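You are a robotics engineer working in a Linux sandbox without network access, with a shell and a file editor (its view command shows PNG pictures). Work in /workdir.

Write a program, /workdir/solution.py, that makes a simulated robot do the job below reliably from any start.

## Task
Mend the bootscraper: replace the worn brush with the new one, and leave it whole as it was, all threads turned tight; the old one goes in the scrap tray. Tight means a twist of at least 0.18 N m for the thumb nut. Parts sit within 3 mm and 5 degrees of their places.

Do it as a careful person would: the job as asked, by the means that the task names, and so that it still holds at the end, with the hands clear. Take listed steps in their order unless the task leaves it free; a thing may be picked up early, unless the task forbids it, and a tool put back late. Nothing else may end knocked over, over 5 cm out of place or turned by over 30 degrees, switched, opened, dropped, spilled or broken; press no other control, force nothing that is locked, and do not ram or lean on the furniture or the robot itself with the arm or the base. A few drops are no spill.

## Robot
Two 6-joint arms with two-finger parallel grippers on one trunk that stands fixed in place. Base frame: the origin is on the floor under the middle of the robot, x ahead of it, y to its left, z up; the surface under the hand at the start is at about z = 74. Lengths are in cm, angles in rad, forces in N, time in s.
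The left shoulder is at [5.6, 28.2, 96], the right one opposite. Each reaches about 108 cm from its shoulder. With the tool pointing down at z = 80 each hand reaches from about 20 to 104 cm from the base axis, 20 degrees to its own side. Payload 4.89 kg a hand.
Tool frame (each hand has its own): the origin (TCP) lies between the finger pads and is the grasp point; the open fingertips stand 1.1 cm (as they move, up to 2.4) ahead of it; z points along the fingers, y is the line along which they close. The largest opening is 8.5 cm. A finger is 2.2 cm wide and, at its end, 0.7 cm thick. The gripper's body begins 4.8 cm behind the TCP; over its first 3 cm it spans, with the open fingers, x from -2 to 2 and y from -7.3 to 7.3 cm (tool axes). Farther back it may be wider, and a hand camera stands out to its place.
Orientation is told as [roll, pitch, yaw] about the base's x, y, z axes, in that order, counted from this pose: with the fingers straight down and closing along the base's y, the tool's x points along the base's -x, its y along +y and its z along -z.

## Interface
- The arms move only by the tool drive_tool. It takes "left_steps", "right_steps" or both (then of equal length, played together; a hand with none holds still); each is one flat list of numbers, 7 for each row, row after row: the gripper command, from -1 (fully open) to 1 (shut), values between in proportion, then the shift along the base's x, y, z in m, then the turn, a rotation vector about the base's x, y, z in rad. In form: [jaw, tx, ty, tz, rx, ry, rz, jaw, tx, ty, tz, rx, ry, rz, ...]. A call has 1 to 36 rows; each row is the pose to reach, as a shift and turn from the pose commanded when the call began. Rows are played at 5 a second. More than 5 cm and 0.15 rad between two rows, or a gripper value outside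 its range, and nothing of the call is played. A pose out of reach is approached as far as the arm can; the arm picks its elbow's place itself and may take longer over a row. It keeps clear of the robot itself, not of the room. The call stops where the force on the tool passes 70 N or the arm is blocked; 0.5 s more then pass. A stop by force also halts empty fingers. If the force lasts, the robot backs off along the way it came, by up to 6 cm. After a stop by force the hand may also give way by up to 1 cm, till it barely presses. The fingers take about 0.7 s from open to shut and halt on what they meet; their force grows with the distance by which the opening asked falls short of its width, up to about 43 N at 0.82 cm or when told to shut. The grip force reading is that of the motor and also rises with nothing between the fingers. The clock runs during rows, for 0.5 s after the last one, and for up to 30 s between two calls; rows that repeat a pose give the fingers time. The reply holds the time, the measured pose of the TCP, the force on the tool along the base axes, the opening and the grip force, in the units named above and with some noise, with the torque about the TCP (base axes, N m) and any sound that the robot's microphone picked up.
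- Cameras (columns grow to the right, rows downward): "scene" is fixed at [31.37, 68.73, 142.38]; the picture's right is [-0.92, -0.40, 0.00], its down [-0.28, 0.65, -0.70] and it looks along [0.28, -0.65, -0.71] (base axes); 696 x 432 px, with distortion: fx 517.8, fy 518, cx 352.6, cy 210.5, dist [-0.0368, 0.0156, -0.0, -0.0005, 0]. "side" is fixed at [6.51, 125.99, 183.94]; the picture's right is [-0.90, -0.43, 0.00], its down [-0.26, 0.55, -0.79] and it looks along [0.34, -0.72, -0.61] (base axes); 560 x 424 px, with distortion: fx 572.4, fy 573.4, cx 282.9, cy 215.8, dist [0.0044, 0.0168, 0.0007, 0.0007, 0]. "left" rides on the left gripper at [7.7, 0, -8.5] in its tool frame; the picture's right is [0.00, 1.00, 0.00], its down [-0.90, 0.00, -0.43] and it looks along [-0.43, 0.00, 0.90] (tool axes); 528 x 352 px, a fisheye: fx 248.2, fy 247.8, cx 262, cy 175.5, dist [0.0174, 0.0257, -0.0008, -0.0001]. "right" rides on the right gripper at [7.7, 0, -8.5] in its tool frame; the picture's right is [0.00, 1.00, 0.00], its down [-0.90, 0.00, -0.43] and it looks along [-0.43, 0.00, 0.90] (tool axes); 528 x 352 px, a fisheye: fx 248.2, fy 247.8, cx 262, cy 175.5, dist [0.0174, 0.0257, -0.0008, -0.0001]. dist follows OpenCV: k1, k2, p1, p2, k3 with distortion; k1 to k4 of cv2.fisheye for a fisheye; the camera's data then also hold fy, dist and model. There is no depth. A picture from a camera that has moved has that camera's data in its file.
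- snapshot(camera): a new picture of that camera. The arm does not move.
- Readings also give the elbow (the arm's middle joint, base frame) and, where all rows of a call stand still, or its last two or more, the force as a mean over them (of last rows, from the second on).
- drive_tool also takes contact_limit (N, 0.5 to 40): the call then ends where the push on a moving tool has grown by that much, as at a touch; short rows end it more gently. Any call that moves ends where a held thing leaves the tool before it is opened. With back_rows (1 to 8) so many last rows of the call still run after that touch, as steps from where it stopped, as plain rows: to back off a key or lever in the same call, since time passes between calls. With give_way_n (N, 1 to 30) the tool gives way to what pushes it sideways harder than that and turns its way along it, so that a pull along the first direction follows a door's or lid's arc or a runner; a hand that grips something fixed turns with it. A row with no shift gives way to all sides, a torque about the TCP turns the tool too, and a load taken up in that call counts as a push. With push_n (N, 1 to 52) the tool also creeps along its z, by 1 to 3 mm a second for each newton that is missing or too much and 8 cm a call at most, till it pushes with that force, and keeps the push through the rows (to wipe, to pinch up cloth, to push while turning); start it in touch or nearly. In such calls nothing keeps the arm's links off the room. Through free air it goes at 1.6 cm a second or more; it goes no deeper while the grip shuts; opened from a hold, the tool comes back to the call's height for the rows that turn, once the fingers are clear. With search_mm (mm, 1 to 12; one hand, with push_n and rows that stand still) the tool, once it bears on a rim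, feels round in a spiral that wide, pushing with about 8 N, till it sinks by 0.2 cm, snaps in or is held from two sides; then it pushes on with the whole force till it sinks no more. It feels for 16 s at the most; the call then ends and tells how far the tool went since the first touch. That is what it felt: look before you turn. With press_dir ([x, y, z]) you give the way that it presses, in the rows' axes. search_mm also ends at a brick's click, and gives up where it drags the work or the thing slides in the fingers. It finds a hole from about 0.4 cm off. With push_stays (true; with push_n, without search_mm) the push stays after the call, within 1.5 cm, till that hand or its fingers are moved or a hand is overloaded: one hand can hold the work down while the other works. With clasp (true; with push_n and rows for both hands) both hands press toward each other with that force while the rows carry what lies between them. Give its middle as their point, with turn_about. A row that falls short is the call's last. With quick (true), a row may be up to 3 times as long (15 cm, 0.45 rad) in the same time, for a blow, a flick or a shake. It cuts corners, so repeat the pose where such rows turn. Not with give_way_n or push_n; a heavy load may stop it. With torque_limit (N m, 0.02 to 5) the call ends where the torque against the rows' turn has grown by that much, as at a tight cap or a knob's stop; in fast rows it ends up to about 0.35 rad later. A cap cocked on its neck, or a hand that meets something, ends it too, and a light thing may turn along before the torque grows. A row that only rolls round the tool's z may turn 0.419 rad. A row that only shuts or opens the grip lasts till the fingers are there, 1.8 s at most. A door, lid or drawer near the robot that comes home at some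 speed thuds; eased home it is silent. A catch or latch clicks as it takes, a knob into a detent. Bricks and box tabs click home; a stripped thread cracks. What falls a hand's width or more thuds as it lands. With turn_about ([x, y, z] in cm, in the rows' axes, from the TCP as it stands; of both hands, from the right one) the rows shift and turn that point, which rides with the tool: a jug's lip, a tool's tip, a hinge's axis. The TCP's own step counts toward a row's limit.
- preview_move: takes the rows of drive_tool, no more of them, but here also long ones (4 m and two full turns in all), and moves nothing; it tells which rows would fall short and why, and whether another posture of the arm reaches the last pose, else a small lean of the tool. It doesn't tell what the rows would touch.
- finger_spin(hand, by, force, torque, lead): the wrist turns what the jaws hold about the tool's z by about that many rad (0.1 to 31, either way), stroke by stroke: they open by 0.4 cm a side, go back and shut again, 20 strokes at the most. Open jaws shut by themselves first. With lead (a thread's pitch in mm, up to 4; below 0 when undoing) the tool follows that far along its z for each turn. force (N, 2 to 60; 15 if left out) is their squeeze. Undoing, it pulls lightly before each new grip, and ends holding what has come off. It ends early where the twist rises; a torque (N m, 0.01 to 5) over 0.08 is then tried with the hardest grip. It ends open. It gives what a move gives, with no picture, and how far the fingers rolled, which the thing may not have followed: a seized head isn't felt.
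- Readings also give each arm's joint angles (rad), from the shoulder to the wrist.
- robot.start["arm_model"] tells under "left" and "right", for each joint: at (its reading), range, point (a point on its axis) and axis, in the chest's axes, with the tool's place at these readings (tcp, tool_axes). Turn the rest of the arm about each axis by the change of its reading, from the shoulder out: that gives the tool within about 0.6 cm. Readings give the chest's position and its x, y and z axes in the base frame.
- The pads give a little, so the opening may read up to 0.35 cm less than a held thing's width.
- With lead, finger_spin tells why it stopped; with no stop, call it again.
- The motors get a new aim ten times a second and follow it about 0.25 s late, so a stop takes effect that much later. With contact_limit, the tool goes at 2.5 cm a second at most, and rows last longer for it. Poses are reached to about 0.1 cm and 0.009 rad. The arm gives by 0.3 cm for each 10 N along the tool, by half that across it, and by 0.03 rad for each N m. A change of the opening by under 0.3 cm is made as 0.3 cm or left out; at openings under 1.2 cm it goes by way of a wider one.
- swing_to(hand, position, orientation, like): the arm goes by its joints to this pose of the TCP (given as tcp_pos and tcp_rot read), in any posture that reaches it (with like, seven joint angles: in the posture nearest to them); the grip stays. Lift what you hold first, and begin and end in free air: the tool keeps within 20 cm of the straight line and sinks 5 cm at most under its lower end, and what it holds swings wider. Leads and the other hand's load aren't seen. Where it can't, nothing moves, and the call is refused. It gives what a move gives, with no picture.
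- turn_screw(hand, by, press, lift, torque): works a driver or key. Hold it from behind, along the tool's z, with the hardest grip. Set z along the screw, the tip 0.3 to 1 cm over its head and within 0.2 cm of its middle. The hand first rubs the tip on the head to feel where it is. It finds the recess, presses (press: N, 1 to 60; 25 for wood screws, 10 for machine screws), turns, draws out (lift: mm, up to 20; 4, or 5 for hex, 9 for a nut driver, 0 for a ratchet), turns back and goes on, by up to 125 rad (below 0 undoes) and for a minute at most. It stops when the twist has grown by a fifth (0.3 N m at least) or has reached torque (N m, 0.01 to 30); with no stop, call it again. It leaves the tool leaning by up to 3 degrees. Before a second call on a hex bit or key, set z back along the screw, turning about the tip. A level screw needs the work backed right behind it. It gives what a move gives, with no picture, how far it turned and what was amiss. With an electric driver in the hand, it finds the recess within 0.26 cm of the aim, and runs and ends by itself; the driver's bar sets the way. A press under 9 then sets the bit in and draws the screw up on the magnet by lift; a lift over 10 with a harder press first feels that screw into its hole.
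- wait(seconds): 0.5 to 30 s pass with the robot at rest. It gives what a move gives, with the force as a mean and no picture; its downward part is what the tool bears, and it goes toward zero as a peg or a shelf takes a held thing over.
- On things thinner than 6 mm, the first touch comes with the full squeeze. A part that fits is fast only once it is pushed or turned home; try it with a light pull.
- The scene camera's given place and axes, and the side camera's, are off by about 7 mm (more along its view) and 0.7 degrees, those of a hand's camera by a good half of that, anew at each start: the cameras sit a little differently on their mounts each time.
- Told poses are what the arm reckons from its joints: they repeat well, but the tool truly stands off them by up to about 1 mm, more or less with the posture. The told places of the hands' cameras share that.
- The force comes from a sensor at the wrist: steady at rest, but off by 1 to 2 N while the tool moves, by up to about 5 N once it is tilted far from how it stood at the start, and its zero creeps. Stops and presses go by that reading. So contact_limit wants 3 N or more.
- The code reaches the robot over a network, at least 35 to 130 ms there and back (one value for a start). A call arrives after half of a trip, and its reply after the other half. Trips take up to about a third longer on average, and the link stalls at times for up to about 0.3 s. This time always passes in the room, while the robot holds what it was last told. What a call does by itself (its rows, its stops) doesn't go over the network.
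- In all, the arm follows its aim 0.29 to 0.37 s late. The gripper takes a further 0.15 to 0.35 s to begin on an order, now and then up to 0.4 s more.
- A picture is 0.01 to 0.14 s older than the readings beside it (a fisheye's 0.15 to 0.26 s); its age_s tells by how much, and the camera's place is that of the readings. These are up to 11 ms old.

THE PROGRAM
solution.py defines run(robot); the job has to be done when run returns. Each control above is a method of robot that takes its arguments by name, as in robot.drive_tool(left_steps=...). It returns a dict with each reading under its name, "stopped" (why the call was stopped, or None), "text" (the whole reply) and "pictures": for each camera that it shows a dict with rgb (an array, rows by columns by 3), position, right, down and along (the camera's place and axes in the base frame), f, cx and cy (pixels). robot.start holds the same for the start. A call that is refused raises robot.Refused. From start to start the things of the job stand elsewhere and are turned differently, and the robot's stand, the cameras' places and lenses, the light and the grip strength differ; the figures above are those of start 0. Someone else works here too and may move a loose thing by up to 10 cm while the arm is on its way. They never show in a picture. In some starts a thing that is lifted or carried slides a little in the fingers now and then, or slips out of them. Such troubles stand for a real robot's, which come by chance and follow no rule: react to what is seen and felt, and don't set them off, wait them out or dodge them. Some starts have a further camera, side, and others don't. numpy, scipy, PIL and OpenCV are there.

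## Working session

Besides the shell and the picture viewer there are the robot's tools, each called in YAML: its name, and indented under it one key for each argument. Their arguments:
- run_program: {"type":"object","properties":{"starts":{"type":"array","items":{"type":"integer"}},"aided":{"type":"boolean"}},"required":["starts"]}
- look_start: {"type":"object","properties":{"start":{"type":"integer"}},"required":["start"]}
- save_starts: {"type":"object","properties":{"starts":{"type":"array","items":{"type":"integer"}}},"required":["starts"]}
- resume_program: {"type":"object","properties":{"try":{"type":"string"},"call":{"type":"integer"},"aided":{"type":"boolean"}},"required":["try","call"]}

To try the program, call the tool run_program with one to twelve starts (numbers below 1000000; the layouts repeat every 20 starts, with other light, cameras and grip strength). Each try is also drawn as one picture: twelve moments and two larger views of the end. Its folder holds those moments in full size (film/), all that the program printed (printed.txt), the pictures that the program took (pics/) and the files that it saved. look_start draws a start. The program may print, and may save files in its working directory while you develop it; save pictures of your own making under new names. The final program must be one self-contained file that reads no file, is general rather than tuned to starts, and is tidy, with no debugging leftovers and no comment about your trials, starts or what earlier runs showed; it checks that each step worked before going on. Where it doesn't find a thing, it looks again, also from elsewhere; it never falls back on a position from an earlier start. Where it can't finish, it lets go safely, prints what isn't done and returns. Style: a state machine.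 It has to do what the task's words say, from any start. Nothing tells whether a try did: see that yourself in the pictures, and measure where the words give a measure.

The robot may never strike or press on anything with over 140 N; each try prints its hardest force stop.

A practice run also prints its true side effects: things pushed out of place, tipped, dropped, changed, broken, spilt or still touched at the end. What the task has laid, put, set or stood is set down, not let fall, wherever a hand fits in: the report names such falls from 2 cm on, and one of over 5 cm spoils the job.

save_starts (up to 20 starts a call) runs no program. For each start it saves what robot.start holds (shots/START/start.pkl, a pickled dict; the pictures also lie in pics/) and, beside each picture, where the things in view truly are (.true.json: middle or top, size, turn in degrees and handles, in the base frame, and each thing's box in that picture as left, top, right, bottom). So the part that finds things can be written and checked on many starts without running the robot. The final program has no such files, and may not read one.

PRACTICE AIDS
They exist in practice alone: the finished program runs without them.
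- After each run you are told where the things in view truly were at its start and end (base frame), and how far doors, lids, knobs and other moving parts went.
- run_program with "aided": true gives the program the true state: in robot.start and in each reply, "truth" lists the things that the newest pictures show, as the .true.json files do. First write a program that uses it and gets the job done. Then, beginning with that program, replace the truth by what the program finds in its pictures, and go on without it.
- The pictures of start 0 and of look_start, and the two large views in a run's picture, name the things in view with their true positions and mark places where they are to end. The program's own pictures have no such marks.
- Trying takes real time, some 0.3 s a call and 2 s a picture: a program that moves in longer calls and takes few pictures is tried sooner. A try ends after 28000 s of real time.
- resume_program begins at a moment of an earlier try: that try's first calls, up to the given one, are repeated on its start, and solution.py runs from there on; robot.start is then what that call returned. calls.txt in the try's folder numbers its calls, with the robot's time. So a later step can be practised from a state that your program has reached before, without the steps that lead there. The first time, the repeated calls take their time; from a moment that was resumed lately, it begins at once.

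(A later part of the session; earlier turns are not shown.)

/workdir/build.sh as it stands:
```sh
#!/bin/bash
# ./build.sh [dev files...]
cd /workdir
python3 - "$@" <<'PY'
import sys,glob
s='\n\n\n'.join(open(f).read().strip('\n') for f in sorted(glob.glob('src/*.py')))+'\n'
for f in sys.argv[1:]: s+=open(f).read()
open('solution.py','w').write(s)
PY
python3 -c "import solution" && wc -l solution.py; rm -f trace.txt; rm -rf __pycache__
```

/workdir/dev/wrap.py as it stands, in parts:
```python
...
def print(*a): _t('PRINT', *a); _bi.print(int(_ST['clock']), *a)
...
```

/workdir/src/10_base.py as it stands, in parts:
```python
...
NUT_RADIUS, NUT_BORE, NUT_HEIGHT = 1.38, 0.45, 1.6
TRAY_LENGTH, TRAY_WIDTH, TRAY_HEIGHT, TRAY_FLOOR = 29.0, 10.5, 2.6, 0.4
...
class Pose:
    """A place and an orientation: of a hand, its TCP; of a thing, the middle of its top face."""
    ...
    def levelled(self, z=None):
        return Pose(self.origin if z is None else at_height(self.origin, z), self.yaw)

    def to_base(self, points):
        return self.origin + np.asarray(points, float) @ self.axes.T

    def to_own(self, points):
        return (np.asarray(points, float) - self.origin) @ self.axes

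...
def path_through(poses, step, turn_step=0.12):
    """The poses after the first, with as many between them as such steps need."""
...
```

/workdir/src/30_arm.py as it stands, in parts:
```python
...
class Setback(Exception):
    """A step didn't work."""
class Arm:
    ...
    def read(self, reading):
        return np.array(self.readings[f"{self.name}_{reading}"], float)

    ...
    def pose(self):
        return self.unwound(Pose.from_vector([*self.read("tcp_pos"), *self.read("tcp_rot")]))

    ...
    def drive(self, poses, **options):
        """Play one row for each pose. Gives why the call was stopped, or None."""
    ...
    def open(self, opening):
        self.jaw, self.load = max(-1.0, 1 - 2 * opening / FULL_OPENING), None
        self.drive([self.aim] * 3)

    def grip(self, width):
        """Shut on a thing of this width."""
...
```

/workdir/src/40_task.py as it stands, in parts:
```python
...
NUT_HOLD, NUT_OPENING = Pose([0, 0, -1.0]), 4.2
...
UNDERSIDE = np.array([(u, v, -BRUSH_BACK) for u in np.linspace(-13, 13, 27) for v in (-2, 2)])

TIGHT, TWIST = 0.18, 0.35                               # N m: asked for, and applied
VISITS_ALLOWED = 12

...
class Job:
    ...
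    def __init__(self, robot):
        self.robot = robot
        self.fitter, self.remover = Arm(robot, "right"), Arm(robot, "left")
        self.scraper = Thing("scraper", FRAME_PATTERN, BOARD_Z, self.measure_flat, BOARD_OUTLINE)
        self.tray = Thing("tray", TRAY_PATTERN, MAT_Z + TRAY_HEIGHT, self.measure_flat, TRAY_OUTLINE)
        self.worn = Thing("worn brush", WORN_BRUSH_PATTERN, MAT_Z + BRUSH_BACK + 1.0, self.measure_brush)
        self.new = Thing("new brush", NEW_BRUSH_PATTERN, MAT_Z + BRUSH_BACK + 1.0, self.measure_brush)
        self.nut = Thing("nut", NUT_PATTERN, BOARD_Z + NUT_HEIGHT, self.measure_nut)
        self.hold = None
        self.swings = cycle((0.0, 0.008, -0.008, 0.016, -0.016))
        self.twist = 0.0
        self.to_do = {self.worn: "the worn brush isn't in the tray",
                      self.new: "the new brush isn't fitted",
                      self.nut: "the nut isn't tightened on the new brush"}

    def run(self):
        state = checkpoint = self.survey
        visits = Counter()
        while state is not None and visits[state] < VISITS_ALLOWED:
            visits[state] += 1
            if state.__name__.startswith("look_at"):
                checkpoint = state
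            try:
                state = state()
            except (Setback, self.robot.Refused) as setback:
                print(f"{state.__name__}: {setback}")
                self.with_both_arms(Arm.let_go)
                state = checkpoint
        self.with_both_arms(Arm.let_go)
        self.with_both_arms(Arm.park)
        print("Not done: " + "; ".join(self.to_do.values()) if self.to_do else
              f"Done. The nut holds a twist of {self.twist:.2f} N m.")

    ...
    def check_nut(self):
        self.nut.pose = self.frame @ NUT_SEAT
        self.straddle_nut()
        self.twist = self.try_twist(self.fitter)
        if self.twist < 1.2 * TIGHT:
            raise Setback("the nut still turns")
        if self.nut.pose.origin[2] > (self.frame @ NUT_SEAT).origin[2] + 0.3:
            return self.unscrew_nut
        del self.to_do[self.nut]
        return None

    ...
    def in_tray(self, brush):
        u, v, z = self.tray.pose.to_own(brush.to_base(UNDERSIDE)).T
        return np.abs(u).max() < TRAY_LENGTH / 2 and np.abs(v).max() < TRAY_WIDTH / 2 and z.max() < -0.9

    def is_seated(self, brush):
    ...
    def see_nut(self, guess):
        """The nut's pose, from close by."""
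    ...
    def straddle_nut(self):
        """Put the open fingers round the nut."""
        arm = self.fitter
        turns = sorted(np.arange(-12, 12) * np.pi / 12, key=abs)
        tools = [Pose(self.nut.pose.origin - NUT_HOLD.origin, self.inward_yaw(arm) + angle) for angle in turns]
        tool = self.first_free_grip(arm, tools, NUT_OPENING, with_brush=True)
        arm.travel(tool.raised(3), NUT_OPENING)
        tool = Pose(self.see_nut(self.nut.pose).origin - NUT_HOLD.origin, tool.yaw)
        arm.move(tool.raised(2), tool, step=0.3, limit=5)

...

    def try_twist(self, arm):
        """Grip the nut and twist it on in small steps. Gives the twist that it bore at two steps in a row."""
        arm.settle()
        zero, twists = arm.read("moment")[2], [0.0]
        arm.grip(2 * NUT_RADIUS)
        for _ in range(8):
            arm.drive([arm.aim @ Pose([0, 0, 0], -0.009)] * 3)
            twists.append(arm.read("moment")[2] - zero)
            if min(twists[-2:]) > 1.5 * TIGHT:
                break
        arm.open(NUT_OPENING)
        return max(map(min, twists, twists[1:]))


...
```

View /workdir/v/a.png

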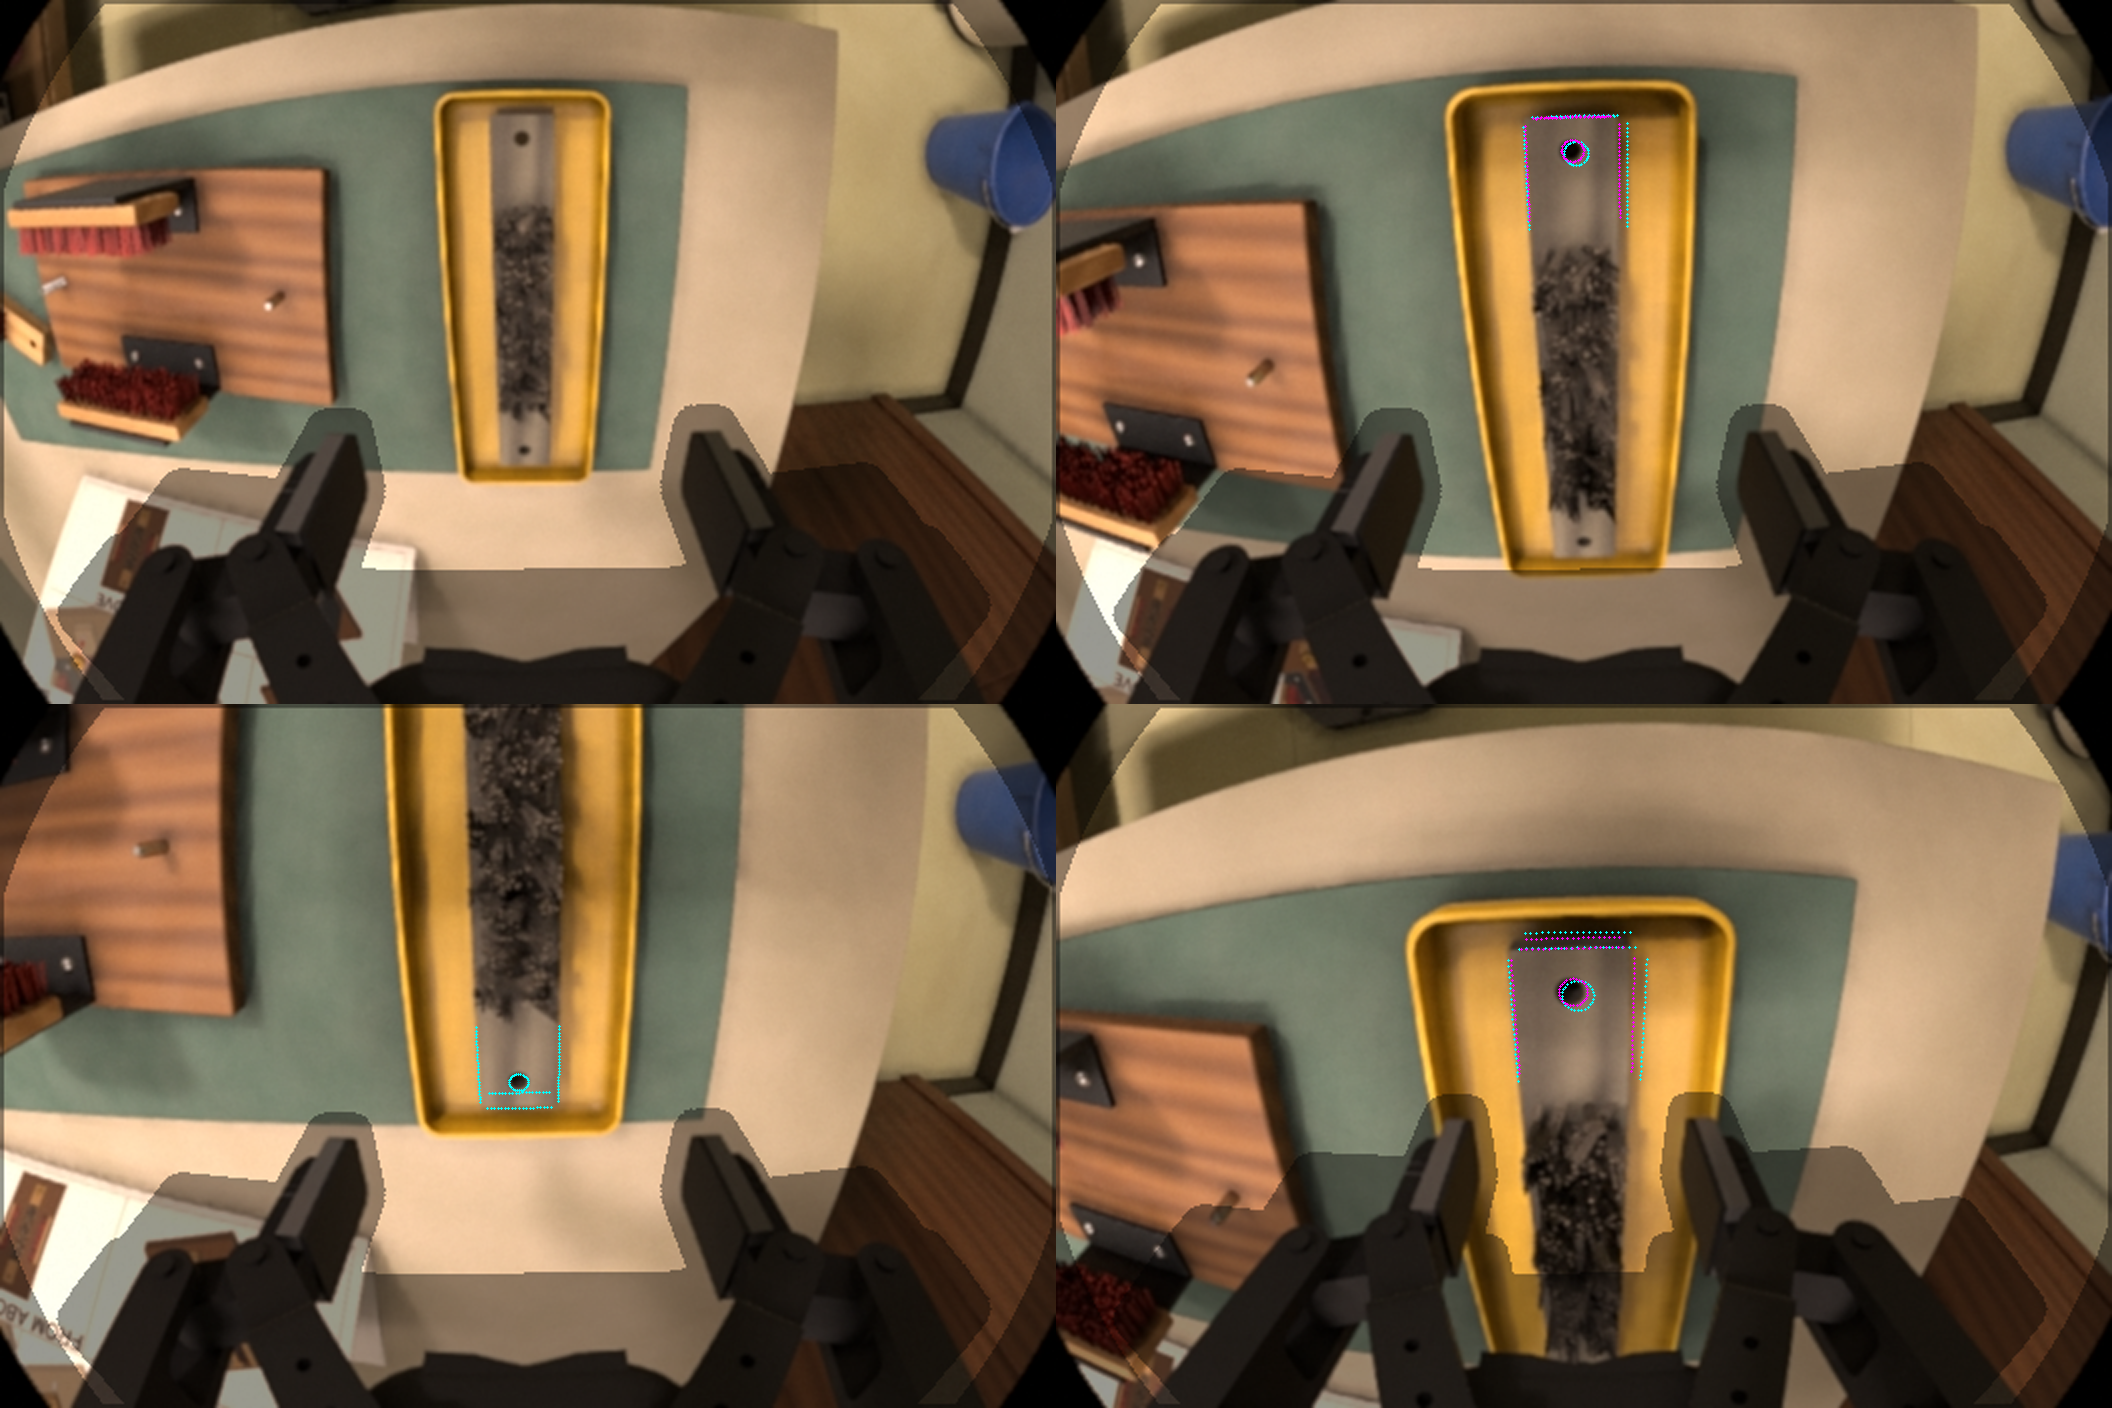

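```bash
cd /workdir && cat > solution.py <<'EOF'
import numpy as np
def run(robot):
    h='right'
    def nut():
        r=robot.snapshot(camera=h)
        return [t['yaw'] for t in r.get('truth',[]) if t['name']=='thumb nut']
    r=robot.wait(seconds=1); z=r['right_moment'][2]; y0=r['right_tcp_rot'][2]
    r=robot.drive_tool(right_steps=[1,0,0,0,0,0,0]*4)
    print('grip',r['right_gripper_width'],r['right_finger_force'],nut())
    for lim in (0.1,0.14,0.18,0.2,0.22,0.25,0.28,0.32,0.4):
        rows=[]
        for k in range(1,21): rows+=[1,0,0,0,0,0,0.01*k]
        m0=r['right_moment'][2]
        r=robot.drive_tool(right_steps=rows,torque_limit=lim)
        print(lim,'m0 %.2f m %.2f'%(m0-z,r['right_moment'][2]-z),'yaw %.3f'%(r['right_tcp_rot'][2]-y0),(r['stopped'] or '')[:70],nut())
        if not r['stopped']: break
        robot.drive_tool(right_steps=[0.05,0,0,0,0,0,0]*4)
        r=robot.drive_tool(right_steps=[1,0,0,0,0,0,0]*4)
EOF
```

```text
(no output)
```

resume_program:
  try: "013_start9"
  call: 288
  aided: true

```text
start 9: the program ran to its end; ended at 1018 s after 39 calls; force stops 0; side effects: scraper nut is still touched; picture: runs/014_start9/film.png
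truly, at the start (base frame, cm): scraper frame middle [73.2, -3.1, 79.8], turned -92.0 degrees; new brush middle [72.4, -36.6, 76.6], turned 38.0 degrees; thumb nut middle [72.8, -14.6, 79.0], turned -92.0 degrees; worn brush middle [73.2, -3.1, 78.6], turned -92.0 degrees; scrap tray top [70.7, 19.0, 75.0], turned -3.0 degrees; scrap tray middle [70.7, 19.0, 75.9], turned -3.0 degrees; scraper kit board middle [69.5, -7.0, 74.3], turned -93.0 degrees
truly, at the end (base frame, cm): scraper frame middle [73.2, -3.1, 79.8], turned -92.0 degrees; new brush middle [73.2, -3.1, 78.6], turned 89.0 degrees; thumb nut middle [72.9, -14.6, 79.0], turned -31.0 degrees; worn brush middle [70.6, 18.9, 77.0], turned -3.0 degrees; scrap tray top [70.7, 19.0, 75.0], turned -3.0 degrees; scraper kit board middle [69.5, -7.0, 74.3], turned -93.0 degrees; scraper leaflet middle [100.6, -4.5, 87.3], turned -86.0 degrees; scrap tray middle [70.7, 19.0, 75.9], turned -3.0 degrees
grip 2.64 38.4 [-32.0]
0.1 m0 0.09 m 0.16 yaw 0.026 stopped in row 4 (right hand): the torque grew by the amount asked; th [-32.0]
0.14 m0 0.09 m 0.11 yaw 0.034 stopped in row 4 (right hand): the torque grew by the amount asked; th [-32.0]
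0.18 m0 0.03 m 0.11 yaw 0.052 stopped in row 4 (right hand): the torque grew by the amount asked; th [-32.0]
0.2 m0 0.04 m 0.19 yaw 0.059 stopped in row 4 (right hand): the torque grew by the amount asked; th [-32.0]
0.22 m0 0.04 m 0.07 yaw 0.064 stopped in row 4 (right hand): the torque grew by the amount asked; th [-32.0]
0.25 m0 0.01 m 0.15 yaw 0.078 stopped in row 4 (right hand): the torque grew by the amount asked; th [-32.0]
0.28 m0 0.02 m 0.04 yaw 0.082 stopped in row 3 (right hand): the torque grew by the amount asked; th [-32.0]
0.32 m0 -0.01 m 0.05 yaw 0.098 stopped in row 4 (right hand): the torque grew by the amount asked; th [-31.0]
0.4 m0 -0.02 m 0.08 yaw 0.144 stopped in row 8 (right hand): the torque grew by the amount asked; th [-31.0]
```

```bash
cd /workdir && python3 - <<'EOF'
import re
p='src/40_task.py'; s=open(p).read()
s=s.replace('''TIGHT, TWIST = 0.18, 0.35                               # N m: asked for, and applied
''','''TWIST, PROOF_TWIST = 0.35, 0.25                         # N m: applied, and checked; 0.18 is asked for
''')
s=s.replace('''        self.twist = 0.0
''','')
s=s.replace('''              f"Done. The nut holds a twist of {self.twist:.2f} N m.")''','''              f"Done. The nut bears a twist of {PROOF_TWIST} N m without turning.")''')
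s=s.replace('''        self.twist = self.try_twist(self.fitter)
        if self.twist < 1.2 * TIGHT:
            raise Setback("the nut still turns")
''','''        if not self.bears_twist(self.fitter):
            raise Setback("the nut still turns")
''')
a=s.index('    def try_twist'); b=s.index('def run(robot)')
s=s[:a]+'''    def bears_twist(self, arm):
        """Grip the nut and turn it on slowly. Tells whether the twist stopped the hand."""
        arm.grip(2 * NUT_RADIUS)
        stop = arm.drive(path_through([arm.aim, arm.aim @ Pose([0, 0, 0], -0.3)], 1.0, 0.015), torque_limit=PROOF_TWIST)
        arm.open(NUT_OPENING)
        return "torque" in (stop or "")


'''+s[b:]
s=s.replace('''        u, v, z = self.tray.pose.to_own(brush.to_base(UNDERSIDE)).T
        return np.abs(u).max() < TRAY_LENGTH / 2 and np.abs(v).max() < TRAY_WIDTH / 2 and z.max() < -0.9
''','''        """Within the rim, there is nothing but the tray's floor to lie on."""
        spread = np.abs(self.tray.pose.to_own(brush.levelled().to_base(UNDERSIDE))).max(0)
        return spread[0] < TRAY_LENGTH / 2 - 0.2 and spread[1] < TRAY_WIDTH / 2 - 0.2
''')
s=s.replace('''        tool = Pose(self.see_nut(self.nut.pose).origin - NUT_HOLD.origin, tool.yaw)
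''','''        resting = self.nut.pose.origin[2]
        seen = self.see_nut(self.nut.pose)
        if 0 < resting - seen.origin[2] < 0.6:
            seen = seen.levelled(resting)
        tool = Pose(seen.origin - NUT_HOLD.origin, tool.yaw)
''')
open(p,'w').write(s)
EOF
sed -i "s/'try_'/'bears_'/" dev/wrap.py
./build.sh dev/wrap.py
```

```text
1272 solution.py
```

run_program:
  starts: [0,12,13,14,15,16,18,19]
  aided: true

```text
start 0: the program ran to its end; ended at 723 s after 244 calls; force stops 0; side effects: none; picture: runs/015_start0/film.png
truly, at the start (base frame, cm): scraper frame middle [60.2, 5.3, 79.8], turned -98.0 degrees; new brush middle [58.1, -24.5, 76.6], turned -123.0 degrees; thumb nut middle [58.6, -6.1, 79.0], turned -98.0 degrees; worn brush middle [60.2, 5.3, 78.6], turned -98.0 degrees; scrap tray top [64.2, 34.0, 75.0], turned -2.0 degrees; scrap tray middle [64.2, 34.0, 75.9], turned -2.0 degrees; scraper kit board middle [63.4, 8.0, 74.3], turned -92.0 degrees
truly, at the end (base frame, cm): scraper frame middle [60.2, 5.3, 79.8], turned -98.0 degrees; new brush middle [60.1, 5.2, 78.6], turned -98.0 degrees; thumb nut middle [58.5, -6.1, 79.0], turned -111.0 degrees; worn brush middle [64.0, 33.9, 77.0], turned -2.0 degrees; scrap tray top [64.2, 34.0, 75.0], turned -2.0 degrees; scrap tray middle [64.2, 34.0, 75.9], turned -2.0 degrees
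722 Done. The nut bears a twist of 0.25 N m without turning.

start 12: the program ran to its end; ended at 753 s after 255 calls; force stops 0; side effects: none; picture: runs/015_start12/film.png
truly, at the start (base frame, cm): scraper frame middle [58.3, -4.4, 79.8], turned -91.0 degrees; new brush middle [58.7, -35.4, 76.6], turned -153.0 degrees; thumb nut middle [58.1, -15.9, 79.0], turned -91.0 degrees; worn brush middle [58.3, -4.4, 78.6], turned -91.0 degrees; scrap tray top [62.7, 17.9, 75.0], turned 1.0 degrees; scrap tray middle [62.7, 17.9, 75.9], turned 1.0 degrees; scraper kit board middle [63.2, -8.1, 74.3], turned -89.0 degrees
truly, at the end (base frame, cm): scraper frame middle [58.3, -4.5, 79.8], turned -91.0 degrees; new brush middle [58.3, -4.5, 78.6], turned -91.0 degrees; thumb nut middle [58.0, -15.9, 79.0], turned 76.0 degrees; worn brush middle [62.6, 17.9, 77.0], turned 1.0 degrees; scrap tray top [62.7, 17.9, 75.0], turned 1.0 degrees; scrap tray middle [62.7, 17.9, 75.9], turned 1.0 degrees
753 Done. The nut bears a twist of 0.25 N m without turning.

start 13: the program ran to its end; ended at 696 s after 370 calls; force stops 0; side effects: none; picture: runs/015_start13/film.png
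truly, at the start (base frame, cm): scraper frame middle [53.9, -6.6, 79.8], turned -74.0 degrees; new brush middle [53.0, -35.3, 76.6], turned 20.0 degrees; thumb nut middle [57.1, -17.6, 79.0], turned -74.0 degrees; worn brush middle [53.9, -6.6, 78.6], turned -74.0 degrees; scrap tray top [52.3, 21.9, 75.0], turned 4.0 degrees; scrap tray middle [52.3, 21.9, 75.9], turned 4.0 degrees; scraper kit board middle [54.0, -4.0, 74.3], turned -86.0 degrees; scraper leaflet middle [84.9, 3.8, 87.3], turned -87.0 degrees
truly, at the end (base frame, cm): scraper frame middle [53.9, -6.6, 79.8], turned -74.0 degrees; new brush middle [53.0, -35.3, 76.6], turned 20.0 degrees; thumb nut middle [51.5, -20.4, 77.4], turned -72.0 degrees; worn brush middle [46.7, 18.7, 79.2], turned -21.0 degrees; scrap tray top [52.3, 21.9, 75.0], turned 4.0 degrees; scrap tray middle [52.3, 21.9, 75.9], turned 4.0 degrees
351 scrap_worn_brush: the worn brush doesn't show in the fingers
384 scrap_worn_brush: the worn brush doesn't show in the fingers
414 scrap_worn_brush: the worn brush doesn't show in the fingers
444 scrap_worn_brush: the worn brush doesn't show in the fingers
475 scrap_worn_brush: the worn brush doesn't show in the fingers
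505 scrap_worn_brush: the worn brush doesn't show in the fingers
536 scrap_worn_brush: the worn brush doesn't show in the fingers
566 scrap_worn_brush: the worn brush doesn't show in the fingers
597 scrap_worn_brush: the worn brush doesn't show in the fingers
627 scrap_worn_brush: the worn brush doesn't show in the fingers
657 scrap_worn_brush: the worn brush doesn't show in the fingers
687 scrap_worn_brush: the worn brush doesn't show in the fingers
695 Not done: the worn brush isn't in the tray; the new brush isn't fitted; the nut isn't tightened on the new brush

start 14: the program ran to its end; ended at 826 s after 247 calls; force stops 0; side effects: none; picture: runs/015_start14/film.png
truly, at the start (base frame, cm): scraper frame middle [52.8, -3.8, 79.8], turned -85.0 degrees; new brush middle [43.3, -35.8, 76.6], turned -86.0 degrees; thumb nut middle [53.7, -15.3, 79.0], turned -85.0 degrees; worn brush middle [52.8, -3.8, 78.6], turned -85.0 degrees; scrap tray top [53.1, 19.9, 75.0], turned -2.0 degrees; scrap tray middle [53.1, 19.9, 75.9], turned -2.0 degrees; scraper kit board middle [52.1, -6.1, 74.3], turned -92.0 degrees; scraper leaflet middle [82.6, -19.2, 87.3], turned -89.0 degrees
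truly, at the end (base frame, cm): scraper frame middle [52.7, -3.8, 79.8], turned -86.0 degrees; new brush middle [52.8, -3.9, 78.6], turned -85.0 degrees; thumb nut middle [53.6, -15.3, 79.0], turned 8.0 degrees; worn brush middle [53.0, 19.8, 77.0], turned -2.0 degrees; scrap tray top [53.1, 19.9, 75.0], turned -2.0 degrees; scrap tray middle [53.1, 19.9, 75.9], turned -2.0 degrees
826 Done. The nut bears a twist of 0.25 N m without turning.

start 15: the program ran to its end; ended at 784 s after 282 calls; force stops 0; side effects: none; picture: runs/015_start15/film.png
truly, at the start (base frame, cm): scraper frame middle [60.7, -3.0, 79.8], turned -86.0 degrees; new brush middle [55.3, -28.5, 76.6], turned 20.0 degrees; thumb nut middle [61.6, -14.5, 79.0], turned -86.0 degrees; worn brush middle [60.7, -3.0, 78.6], turned -86.0 degrees; scrap tray top [59.6, 28.3, 75.0], turned -2.0 degrees; scrap tray middle [59.6, 28.3, 75.9], turned -2.0 degrees; scraper kit board middle [58.7, 2.3, 74.3], turned -92.0 degrees; scraper leaflet middle [87.3, -6.1, 87.3], turned -90.0 degrees
truly, at the end (base frame, cm): scraper frame middle [60.7, -3.1, 79.8], turned -86.0 degrees; new brush middle [60.7, -3.0, 78.6], turned 94.0 degrees; thumb nut middle [61.5, -14.5, 79.0], turned -101.0 degrees; worn brush middle [59.6, 28.3, 77.0], turned -2.0 degrees; scrap tray top [59.6, 28.3, 75.0], turned -2.0 degrees; scrap tray middle [59.6, 28.3, 75.9], turned -2.0 degrees
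341 scrap_worn_brush: the left hand lost what it held
784 Done. The nut bears a twist of 0.25 N m without turning.

start 16: the program ran to its end; ended at 756 s after 275 calls; force stops 0; side effects: none; picture: runs/015_start16/film.png
truly, at the start (base frame, cm): scraper frame middle [59.6, -6.3, 79.8], turned -86.0 degrees; new brush middle [50.9, -37.4, 76.6], turned 98.0 degrees; thumb nut middle [60.4, -17.8, 79.0], turned -86.0 degrees; worn brush middle [59.6, -6.3, 78.6], turned -86.0 degrees; scrap tray top [59.3, 20.1, 75.0], turned -1.0 degrees; scrap tray middle [59.3, 20.1, 75.9], turned -1.0 degrees; scraper leaflet middle [89.3, -12.2, 87.3], turned -93.0 degrees; scraper kit board middle [58.9, -5.9, 74.3], turned -91.0 degrees
truly, at the end (base frame, cm): scraper frame middle [59.6, -6.3, 79.8], turned -86.0 degrees; new brush middle [59.6, -6.4, 78.6], turned 94.0 degrees; thumb nut middle [60.3, -17.8, 79.0], turned 78.0 degrees; worn brush middle [59.3, 20.1, 77.0], turned -1.0 degrees; scrap tray top [59.3, 20.1, 75.0], turned -1.0 degrees; scrap tray middle [59.3, 20.1, 75.9], turned -1.0 degrees
351 scrap_worn_brush: the left hand lost what it held
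351 look_at_worn_brush: the left hand met something
756 Done. The nut bears a twist of 0.25 N m without turning.

start 18: the program ran to its end; ended at 804 s after 277 calls; force stops 0; side effects: none; picture: runs/015_start18/film.png
truly, at the start (base frame, cm): scraper frame middle [61.5, -13.4, 79.8], turned -99.0 degrees; new brush middle [65.6, -42.0, 76.6], turned 169.0 degrees; thumb nut middle [59.7, -24.7, 79.0], turned -99.0 degrees; worn brush middle [61.5, -13.4, 78.6], turned -99.0 degrees; scrap tray top [61.2, 13.4, 75.0], turned 3.0 degrees; scrap tray middle [61.2, 13.4, 75.9], turned 3.0 degrees; scraper leaflet middle [93.3, -1.1, 87.3], turned -96.0 degrees; scraper kit board middle [62.5, -12.5, 74.3], turned -87.0 degrees
truly, at the end (base frame, cm): scraper frame middle [61.5, -13.4, 79.8], turned -99.0 degrees; new brush middle [61.5, -13.4, 78.6], turned -99.0 degrees; thumb nut middle [59.7, -24.7, 79.0], turned -7.0 degrees; worn brush middle [61.1, 13.4, 77.0], turned 3.0 degrees; scrap tray top [61.2, 13.4, 75.0], turned 3.0 degrees; scrap tray middle [61.2, 13.4, 75.9], turned 3.0 degrees
467 fit_new_brush: the new brush isn't where it was
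803 Done. The nut bears a twist of 0.25 N m without turning.

start 19: the program ran to its end; ended at 771 s after 254 calls; force stops 0; side effects: none; picture: runs/015_start19/film.png
truly, at the start (base frame, cm): scraper frame middle [65.6, 1.2, 79.8], turned -81.0 degrees; new brush middle [67.0, -32.5, 76.6], turned -176.0 degrees; thumb nut middle [67.4, -10.2, 79.0], turned -81.0 degrees; worn brush middle [65.6, 1.2, 78.6], turned -81.0 degrees; scrap tray top [64.5, 24.7, 75.0], turned 1.0 degrees; scrap tray middle [64.5, 24.7, 75.9], turned 1.0 degrees; scraper kit board middle [65.1, -1.3, 74.3], turned -89.0 degrees; scraper leaflet middle [94.0, -15.8, 87.3], turned -92.0 degrees
truly, at the end (base frame, cm): scraper frame middle [65.6, 1.2, 79.8], turned -81.0 degrees; new brush middle [65.6, 1.1, 78.6], turned -81.0 degrees; thumb nut middle [67.3, -10.2, 79.0], turned 37.0 degrees; worn brush middle [64.5, 24.6, 77.0], turned 1.0 degrees; scrap tray top [64.5, 24.7, 75.0], turned 1.0 degrees; scrap tray middle [64.5, 24.7, 75.9], turned 1.0 degrees
771 Done. The nut bears a twist of 0.25 N m without turning.
```

```bash
cd /workdir && cat > tr.sh <<'EOF'
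#!/bin/bash
# tr.sh run t0 t1 : compact trace
awk -v a=$2 -v b=$3 '$1+0>=a && $1+0<=b' runs/$1/trace.txt | sed -E "s/ M \[[^]]*\]//; s/ \{'stopped.*//; s/stopped in row/row/; s/ \((left|right) hand\)//; s/, / /g; s/_OUTLINE//; s/_PATTERN//; s/ +/ /g" | cut -c1-${4:-170}
EOF
chmod +x tr.sh; ./tr.sh 015_start13 305 385
```

```text
 305.2 #82 drive l 4 [52.62 -3.17 89.48] [0.0 -0.002 -1.264] F [1.1 -0.2 -0.1] w 8.53 0.1 
 306.3 look 21 left [52.63 -3.17 89.51 | 0.0 -0.1 -72.42]
 306.3 best END 1.00 n2 [50.64 4.48 78.17 | 0.0 0.1 -74.01] moved [-0.40 0.44 0.97 | 0.0 0.1 -2.01]
 308.0 #85 drive l 4 [55.84 -13.8 89.52] [-0.002 0.003 -1.292] F [1.0 -0.3 -0.2] w 8.53 0.0 
 309.0 look 22 left [55.83 -13.81 89.52 | 0.0 0.1 -73.91]
 309.0 best END 0.97 n1 [57.06 -17.64 78.15 | 0.2 0.2 105.86] moved [-0.03 -0.07 -0.02 | 0.2 0.2 -0.13]
 309.0 fit BOARD 0.97 [53.85 -6.56 76.60 | 0.0 0.0 -73.77] moved [-0.03 -0.04 -0.00 | -0.0 0.0 0.00] 
 309.0 >> scrap_worn_brush
 309.0 > pick_brush left worn brush
 311.1 #88 drive l 6 [51.42 1.91 89.47] [0.0 0.0 -1.29] F [0.8 -0.8 -0.3] w 5.65 0.1 
 314.5 #89 drive l 8 co6 [51.34 1.9 83.07] [0.0 -0.002 -1.29] F [1.0 -0.1 -0.1] w 5.65 0.0 
 315.6 look 23 left [51.34 1.91 83.08 | 0.0 -0.1 -73.91]
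 315.6 best END 0.96 n1 [50.65 4.47 78.15 | 0.2 -0.3 -73.73] moved [-0.00 0.00 -0.02 | 0.2 -0.4 0.09]
 318.8 #92 drive l 12 co5 [51.41 1.92 79.03] [0.0 -0.002 -1.29] F [0.6 -0.4 -0.5] w 5.65 0.0 
 320.7 #93 drive l 3 [51.4 1.92 79.04] [-0.002 -0.002 -1.29] F [0.4 0.1 -0.6] w 4.0 43.8 
 321.8 look 24 left [51.40 1.92 79.04 | -0.1 -0.1 -73.91]
 321.8 best END 0.96 n1 [50.69 4.47 78.18 | -0.1 -0.9 -73.92] moved [0.01 0.03 0.03 | 0.0 -0.5 -0.01]
 321.8 hold [8.85 0.02 -0.70 | 0.0 -0.8 -0.01]
 323.6 #96 drive l 5 co8 [51.42 1.89 80.28] [-0.002 0.002 -1.29] F [1.0 -0.1 -1.3] w 4.0 43.9 
 324.6 TRUTH worn brush [53.9 -6.6 79.8] -74.0 0
 324.6 look 25 left [51.42 1.88 80.28 | -0.1 0.1 -73.91]
 324.6 best END 0.95 n1 [50.71 4.43 79.44 | -0.1 -0.3 -73.93] moved [-0.00 0.03 0.00 | 0.0 0.4 -0.02]
 324.6 hold [8.85 0.02 -0.77 | 0.0 -0.4 -0.02]
 326.5 #99 drive l 5 co8 [51.4 1.92 81.54] [-0.002 0.002 -1.29] F [0.6 0.4 -1.8] w 4.0 44.6 
 327.6 TRUTH worn brush [53.9 -6.6 81.1] -74.0 0
 327.6 look 26 left [51.40 1.92 81.53 | -0.1 0.1 -73.91]
 327.6 best END 0.96 n3 [50.69 4.47 80.70 | -0.1 0.0 -73.93] moved [0.00 0.03 0.01 | 0.0 0.3 -0.02]
 327.6 hold [8.85 0.02 -0.82 | 0.0 -0.1 -0.02]
 329.4 #102 drive l 5 co8 [51.42 1.89 82.84] [0.0 -0.003 -1.281] F [0.8 0.6 -1.4] w 4.0 43.8 
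 330.5 TRUTH worn brush [54.0 -6.6 82.4] -73.0 0
 330.5 look 27 left [51.42 1.89 82.83 | 0.0 -0.2 -73.40]
 330.5 best END 1.00 n1 [50.69 4.43 81.98 | 0.0 -1.0 -73.43] moved [0.00 0.02 -0.01 | 0.0 -0.8 -0.03]
 330.5 hold [8.85 0.02 -0.68 | 0.0 -0.8 -0.03]
 330.5 > carry_brush left worn brush [52.20 21.89 76.60 | -0.0 0.0 3.61]
 336.8 #105 drive l 15 co6 [47.91 13.75 82.7] [-0.002 0.014 -1.281] F [1.6 -0.6 -1.5] w 4.0 43.8 
 337.9 TRUTH worn brush [50.5 5.2 81.3] -73.0 6
 337.9 look 28 left [47.91 13.75 82.70 | -0.1 0.8 -73.40]
 337.9 best END 1.00 n1 [47.21 16.19 82.01 | -0.1 5.0 -73.41] moved [0.11 0.03 0.12 | 0.0 5.0 -0.00]
 337.9 hold [8.94 0.03 -1.56 | 0.0 4.2 -0.00]
 344.8 #108 drive l 15 co6 [36.96 20.66 82.82] [0.002 -0.072 -0.852] F [0.6 0.1 -1.5] w 4.0 44.0 
 345.9 TRUTH worn brush [42.9 13.9 82.2] -49.0 1
 345.9 look 29 left [36.97 20.65 82.82 | 0.1 -4.1 -48.82]
 345.9 best END 0.87 n16 [35.37 22.52 81.89 | 0.1 0.2 -48.81] moved [0.01 0.02 -0.02 | -0.0 0.1 -0.00]
 345.9 hold [8.94 0.02 -1.61 | -0.0 4.3 -0.00]
 350.4 #111 drive l 15 co6 [38.3 21.79 82.84] [-0.002 -0.078 -0.356] F [0.6 -0.5 -1.1] w 4.0 43.6 
 351.4 TRUTH worn brush [46.7 18.7 82.3] -20.0 0
 351.4 look 30 left [38.30 21.79 82.84 | -0.1 -4.5 -20.51]
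 351.4 best END 0.67 n16 [36.00 22.67 81.91 | -0.1 -0.2 -20.52] moved [-0.00 0.02 0.01 | -0.0 0.0 0.01]
 351.4 PRINT scrap_worn_brush: the worn brush doesn't show in the fingers
 356.9 #114 drive l 18 co4 [38.31 21.8 79.78] [0.005 -0.087 -0.358] F [1.1 -0.3 -0.5] w 4.0 44.0 row 18: TOUCH
 358.6 #115 drive l 3 [38.29 21.81 79.77] [0.003 -0.077 -0.358] F [0.7 0.1 0.3] w 5.53 0.0 
 358.6 >> look_at_worn_brush
 358.6 > find left tray
 360.3 #116 drive l 5 [38.25 21.83 89.46] [0.003 -0.077 -0.358] F [0.9 -0.1 -0.4] w 5.53 0.1 
 361.9 #117 drive l 5 [48.22 21.61 98.93] [0.0 0.012 0.068] F [0.6 0.0 0.1] w 8.53 0.0 
 363.0 TRUTH worn brush [46.7 18.7 79.2] -20.0 0
 363.0 look 31 left [48.20 21.61 98.93 | 0.0 0.6 3.90]
 363.0 search TRAY 0.86 [52.20 21.89 77.20 | 0.0 0.0 3.00]
 363.0 best TRAY 0.80 n3 [52.15 21.89 77.20 | 0.0 0.0 3.64] moved [-0.05 0.01 0.00 | 0.0 0.0 0.64]
 363.0 > find left worn brush
 365.0 #120 drive l 5 [43.05 20.07 98.96] [0.002 0.007 -0.356] F [1.4 -0.1 -0.4] w 8.53 0.0 
 366.1 look 32 left [43.03 20.06 98.97 | 0.1 0.4 -20.28]
 366.1 search WORN_BRUSH 0.93 [47.58 18.26 77.20 | 0.0 0.0 159.00]
 367.6 #123 drive l 4 [43.8 19.71 89.51] [-0.005 0.003 -0.363] F [1.1 0.2 0.0] w 8.53 0.0 
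 368.7 look 33 left [43.81 19.71 89.53 | -0.3 0.2 -20.80]
 368.7 best END 0.90 n14 [35.91 22.71 78.81 | 0.1 0.2 -20.60] moved [-0.99 -0.03 1.61 | 0.1 0.2 0.40]
 370.9 #126 drive l 4 [53.72 16.01 89.44] [-0.005 0.005 -0.365] F [0.7 0.3 -0.5] w 8.53 0.1 
 372.0 look 34 left [53.71 16.01 89.46 | -0.3 0.2 -20.91]
 372.0 best END 0.98 n1 [57.60 14.64 78.72 | 0.7 -1.8 159.03] moved [-0.14 -0.08 -0.09 | 0.7 -1.8 -0.37]
 372.0 fit BOARD 1.00 [53.83 -6.69 76.60 | 0.0 0.0 -73.96] moved [0.09 -0.10 0.00 | 0.0 0.0 -0.19] 
 372.0 >> scrap_worn_brush
 372.0 > pick_brush left worn brush
 374.1 #129 drive l 6 [38.49 21.75 89.48] [0.0 0.002 -0.354] F [1.3 -0.2 -0.2] w 5.6 0.1 
 377.3 #130 drive l 7 co6 [38.57 21.72 83.68] [0.0 0.002 -0.354] F [0.7 -0.1 0.6] w 5.6 0.1 
 378.3 look 35 left [38.57 21.72 83.69 | 0.0 0.1 -20.28]
 378.3 best END 0.90 n12 [36.02 22.68 78.76 | 0.1 0.2 -20.43] moved [0.03 0.01 -0.06 | 0.1 -0.1 -0.03]
 382.0 #133 drive l 12 co5 [38.53 21.78 79.62] [0.0 0.002 -0.354] F [0.5 0.2 -0.3] w 5.6 0.1 
 383.8 #134 drive l 3 [38.54 21.78 79.63] [0.0 0.002 -0.354] F [1.1 0.2 -0.1] w 4.0 44.7 
 384.9 TRUTH worn brush [46.8 18.7 79.2] -21.0 0
 384.9 look 36 left [38.54 21.78 79.63 | 0.0 0.1 -20.28]
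 384.9 best END 0.60 n16 [35.99 22.76 78.79 | 0.0 -0.4 -20.30] moved [-0.06 0.04 0.03 | 0.0 -0.5 -0.02]
 384.9 PRINT scrap_worn_brush: the worn brush doesn't show in the fingers
```

```bash
cd /workdir && ./tr.sh 015_start16 340 375; echo; ./tr.sh 015_start18 450 485
```

```text
 340.7 #94 drive l 8 co6 [59.05 2.4 83.01] [0.002 0.003 -1.503] F [-1.0 -0.7 0.3] w 5.64 0.1 
 341.8 look 24 left [59.05 2.40 83.03 | 0.1 0.2 -86.12]
 341.8 best END 0.96 n1 [58.83 5.07 78.13 | 0.2 -0.7 -86.15] moved [-0.01 0.01 0.05 | 0.2 -0.3 -0.10]
 345.1 #97 drive l 12 co5 [59.02 2.45 79.07] [-0.007 0.0 -1.503] F [-0.6 -0.4 0.6] w 5.64 0.0 
 346.9 #98 drive l 3 [59.02 2.45 79.09] [-0.005 0.0 -1.503] F [-0.7 -0.6 0.5] w 4.01 37.6 
 348.0 look 25 left [59.02 2.45 79.09 | -0.3 0.0 -86.12]
 348.0 best END 1.00 n1 [58.74 5.07 78.17 | -0.3 -0.5 -86.13] moved [-0.01 -0.10 0.03 | 0.0 0.2 -0.02]
 348.0 hold [8.86 -0.10 -0.82 | 0.0 -0.5 -0.02]
 351.1 #101 drive l 5 co8 [58.92 2.41 80.6] [-0.002 -0.005 -1.501] F [-1.4 -1.2 1.0] w 0.0 28.0 row 5: the held thing left the tool
 351.1 PRINT scrap_worn_brush: the left hand lost what it held
 351.1 >> look_at_worn_brush
 351.1 > find left tray
 351.9 #102 drive l 4 [58.91 2.4 84.41] [0.0 -0.005 -1.503] F [-1.6 0.4 0.3] w 0.0 30.4 row 2: the held thing left the tool
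 351.9 PRINT look_at_worn_brush: the left hand met something
 351.9 >> look_at_worn_brush
 351.9 > find left tray
 353.1 #103 drive l 3 [58.89 2.43 89.54] [0.0 -0.005 -1.501] F [-0.8 -0.8 -0.6] w 0.0 30.6 
 356.6 #104 drive l 14 [55.31 19.93 99.0] [-0.002 -0.002 -0.018] F [-1.2 -0.9 0.3] w 8.51 0.1 
 357.6 TRUTH worn brush [59.7 -6.3 78.6] -86.0 0
 357.6 look 26 left [55.32 19.92 98.99 | -0.1 0.0 -1.09]
 357.6 search TRAY 0.95 [59.33 19.84 77.20 | 0.0 0.0 0.00]
 357.6 best TRAY 0.99 n1 [59.33 19.84 77.20 | 0.0 0.0 -1.21] moved [-0.00 -0.00 0.00 | 0.0 0.0 -1.21]
 357.6 > find left worn brush
 361.2 #107 drive l 14 [59.19 -2.38 99.02] [0.001 0.005 -1.499] F [-1.2 0.7 -0.5] w 8.51 0.0 
 362.2 look 27 left [59.19 -2.37 99.00 | 0.1 0.2 -85.77]
 362.2 search WORN_BRUSH 0.97 [59.51 -7.20 77.20 | 0.0 0.0 93.00]
 363.8 #110 drive l 4 [59.29 -3.24 89.46] [0.002 -0.002 -1.517] F [-0.6 -0.6 -0.5] w 8.51 0.0 
 364.8 look 28 left [59.30 -3.23 89.48 | 0.2 -0.1 -86.80]
 364.8 best END 1.00 n2 [58.94 5.01 78.09 | 0.1 0.1 -86.58] moved [-0.72 0.07 0.89 | 0.1 0.1 0.42]
 366.5 #113 drive l 4 [60.08 -13.98 89.53] [0.002 -0.002 -1.516] F [-0.7 -0.8 -0.1] w 8.51 0.0 
 367.5 look 29 left [60.08 -14.00 89.52 | 0.1 -0.1 -86.80]
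 367.5 best END 0.93 n21 [60.38 -17.95 78.20 | -0.2 0.4 93.19] moved [0.00 -0.06 0.11 | -0.2 0.4 -0.22]
 367.5 fit BOARD 1.00 [59.69 -6.46 76.60 | -0.0 -0.0 -86.08] moved [0.13 0.09 0.00 | 0.0 -0.0 0.13] 
 367.5 >> scrap_worn_brush
 367.5 > pick_brush left worn brush
 370.8 #116 drive l 6 [59.12 2.31 89.5] [0.0 0.0 -1.508] F [-0.8 -0.9 -0.5] w 5.6 0.0 
 374.2 #117 drive l 8 co6 [59.11 2.32 83.02] [0.0 0.0 -1.508] F [-1.2 -0.1 0.3] w 5.6 0.1 

 450.7 #143 drive r 15 [53.22 -39.35 99.01] [0.0 -0.006 -0.154] F [-1.0 0.3 -0.2] w 8.53 0.1 
 451.8 look 38 right [53.23 -39.34 99.00 | 0.0 -0.3 -8.82]
 451.8 search NEW_BRUSH 0.94 [65.23 -42.00 77.20 | 0.0 0.0 168.00]
 453.5 #146 drive r 4 [61.31 -41.16 98.97] [0.002 0.002 -0.209] F [-0.5 -0.5 -0.3] w 8.53 0.0 
 454.5 look 39 right [61.30 -41.17 98.97 | 0.2 0.1 -11.97]
 454.5 search NEW_BRUSH 0.95 [65.23 -42.00 77.20 | 0.0 0.0 168.00]
 456.2 #149 drive r 4 [61.37 -41.18 89.46] [0.004 0.002 -0.209] F [-0.1 -0.3 -0.1] w 8.53 0.1 
 457.2 look 40 right [61.37 -41.18 89.48 | 0.2 0.1 -11.97]
 457.2 best END 1.00 n1 [54.31 -39.67 76.35 | 0.0 0.1 -11.65] moved [0.33 0.00 -0.85 | 0.0 0.1 0.35]
 458.9 #152 drive r 4 [72.93 -43.53 89.49] [-0.005 0.0 -0.201] F [-0.7 -0.4 -0.6] w 8.53 0.0 
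 460.0 look 41 right [72.91 -43.53 89.50 | -0.2 -0.1 -11.52]
 460.0 best END 1.00 n1 [76.84 -44.30 76.33 | 0.5 -1.7 168.45] moved [0.01 -0.02 -0.02 | 0.5 -1.7 0.10]
 460.0 >> fit_new_brush
 460.0 > pick_brush right new brush
 462.1 #155 drive r 6 [56.96 -40.23 89.49] [0.002 -0.002 -0.201] F [0.1 0.0 -0.4] w 5.65 0.1 
 466.3 #156 drive r 10 co6 [56.97 -40.24 81.26] [0.002 -0.002 -0.201] F [-0.3 -0.3 -0.3] w 5.65 0.1 
 467.3 TRUTH new brush [66.2 -33.8 76.6] 172.0 0
 467.3 look 42 right [56.97 -40.24 81.27 | 0.1 -0.1 -11.52]
 467.3 best END 0.00 n12 [54.31 -39.67 76.35 | -0.0 0.1 -11.60] moved [0.00 -0.00 0.00 | -0.0 0.0 -0.00]
 467.3 PRINT fit_new_brush: the new brush isn't where it was
 467.3 >> look_at_new_brush
 467.3 > locate_frame right
 467.3 > find right scraper
 469.0 #159 drive r 4 [56.92 -40.25 89.49] [0.002 -0.002 -0.201] F [-0.3 -0.6 -0.4] w 5.65 0.1 
 472.7 #160 drive r 15 [60.88 -17.28 98.93] [-0.002 0.003 1.408] F [0.4 -0.9 -0.5] w 8.53 0.0 
 473.8 look 43 right [60.88 -17.29 98.94 | -0.1 0.2 80.62]
 473.8 search FRAME 0.92 [61.49 -13.34 76.60 | 0.0 0.0 81.00]
 473.8 best BOARD 1.00 n1 [61.51 -13.35 76.60 | -0.0 -0.0 81.02] moved [-0.01 -0.01 0.00 | -0.0 -0.0 0.02]
 475.2 #163 drive r 3 [61.1 -15.6 91.49] [0.003 -0.004 1.416] F [0.5 -0.2 -0.2] w 8.53 0.0 
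 476.3 look 44 right [61.12 -15.61 91.52 | 0.2 -0.2 81.13]
 476.3 best BOARD 1.00 n1 [61.51 -13.31 76.60 | 0.0 0.0 -98.97] moved [-0.04 -0.00 0.00 | 0.0 0.0 0.01]
 476.3 > find right new brush
 480.1 #166 drive r 15 [61.63 -41.19 99.02] [0.006 0.002 -0.204] F [-0.8 0.5 0.0] w 8.53 0.0 
 481.2 look 45 right [61.64 -41.17 99.01 | 0.3 0.1 -11.57]
 481.2 search NEW_BRUSH 0.25 [66.37 -39.18 77.20 | 0.0 0.0 96.00]
 482.4 #169 drive r 2 [61.64 -41.17 99.01] [-0.001 -0.005 -0.202] F [-0.5 0.1 -0.1] w 8.53 0.0 
 483.5 look 46 right [61.64 -41.17 99.01 | -0.1 -0.3 -11.57]
 483.5 search NEW_BRUSH 0.94 [65.57 -33.98 77.20 | 0.0 0.0 171.00]
 485.0 #172 drive r 3 [61.59 -33.3 99.02] [0.0 0.002 -0.157] F [-0.4 -0.2 -0.1] w 8.53 0.0 
```

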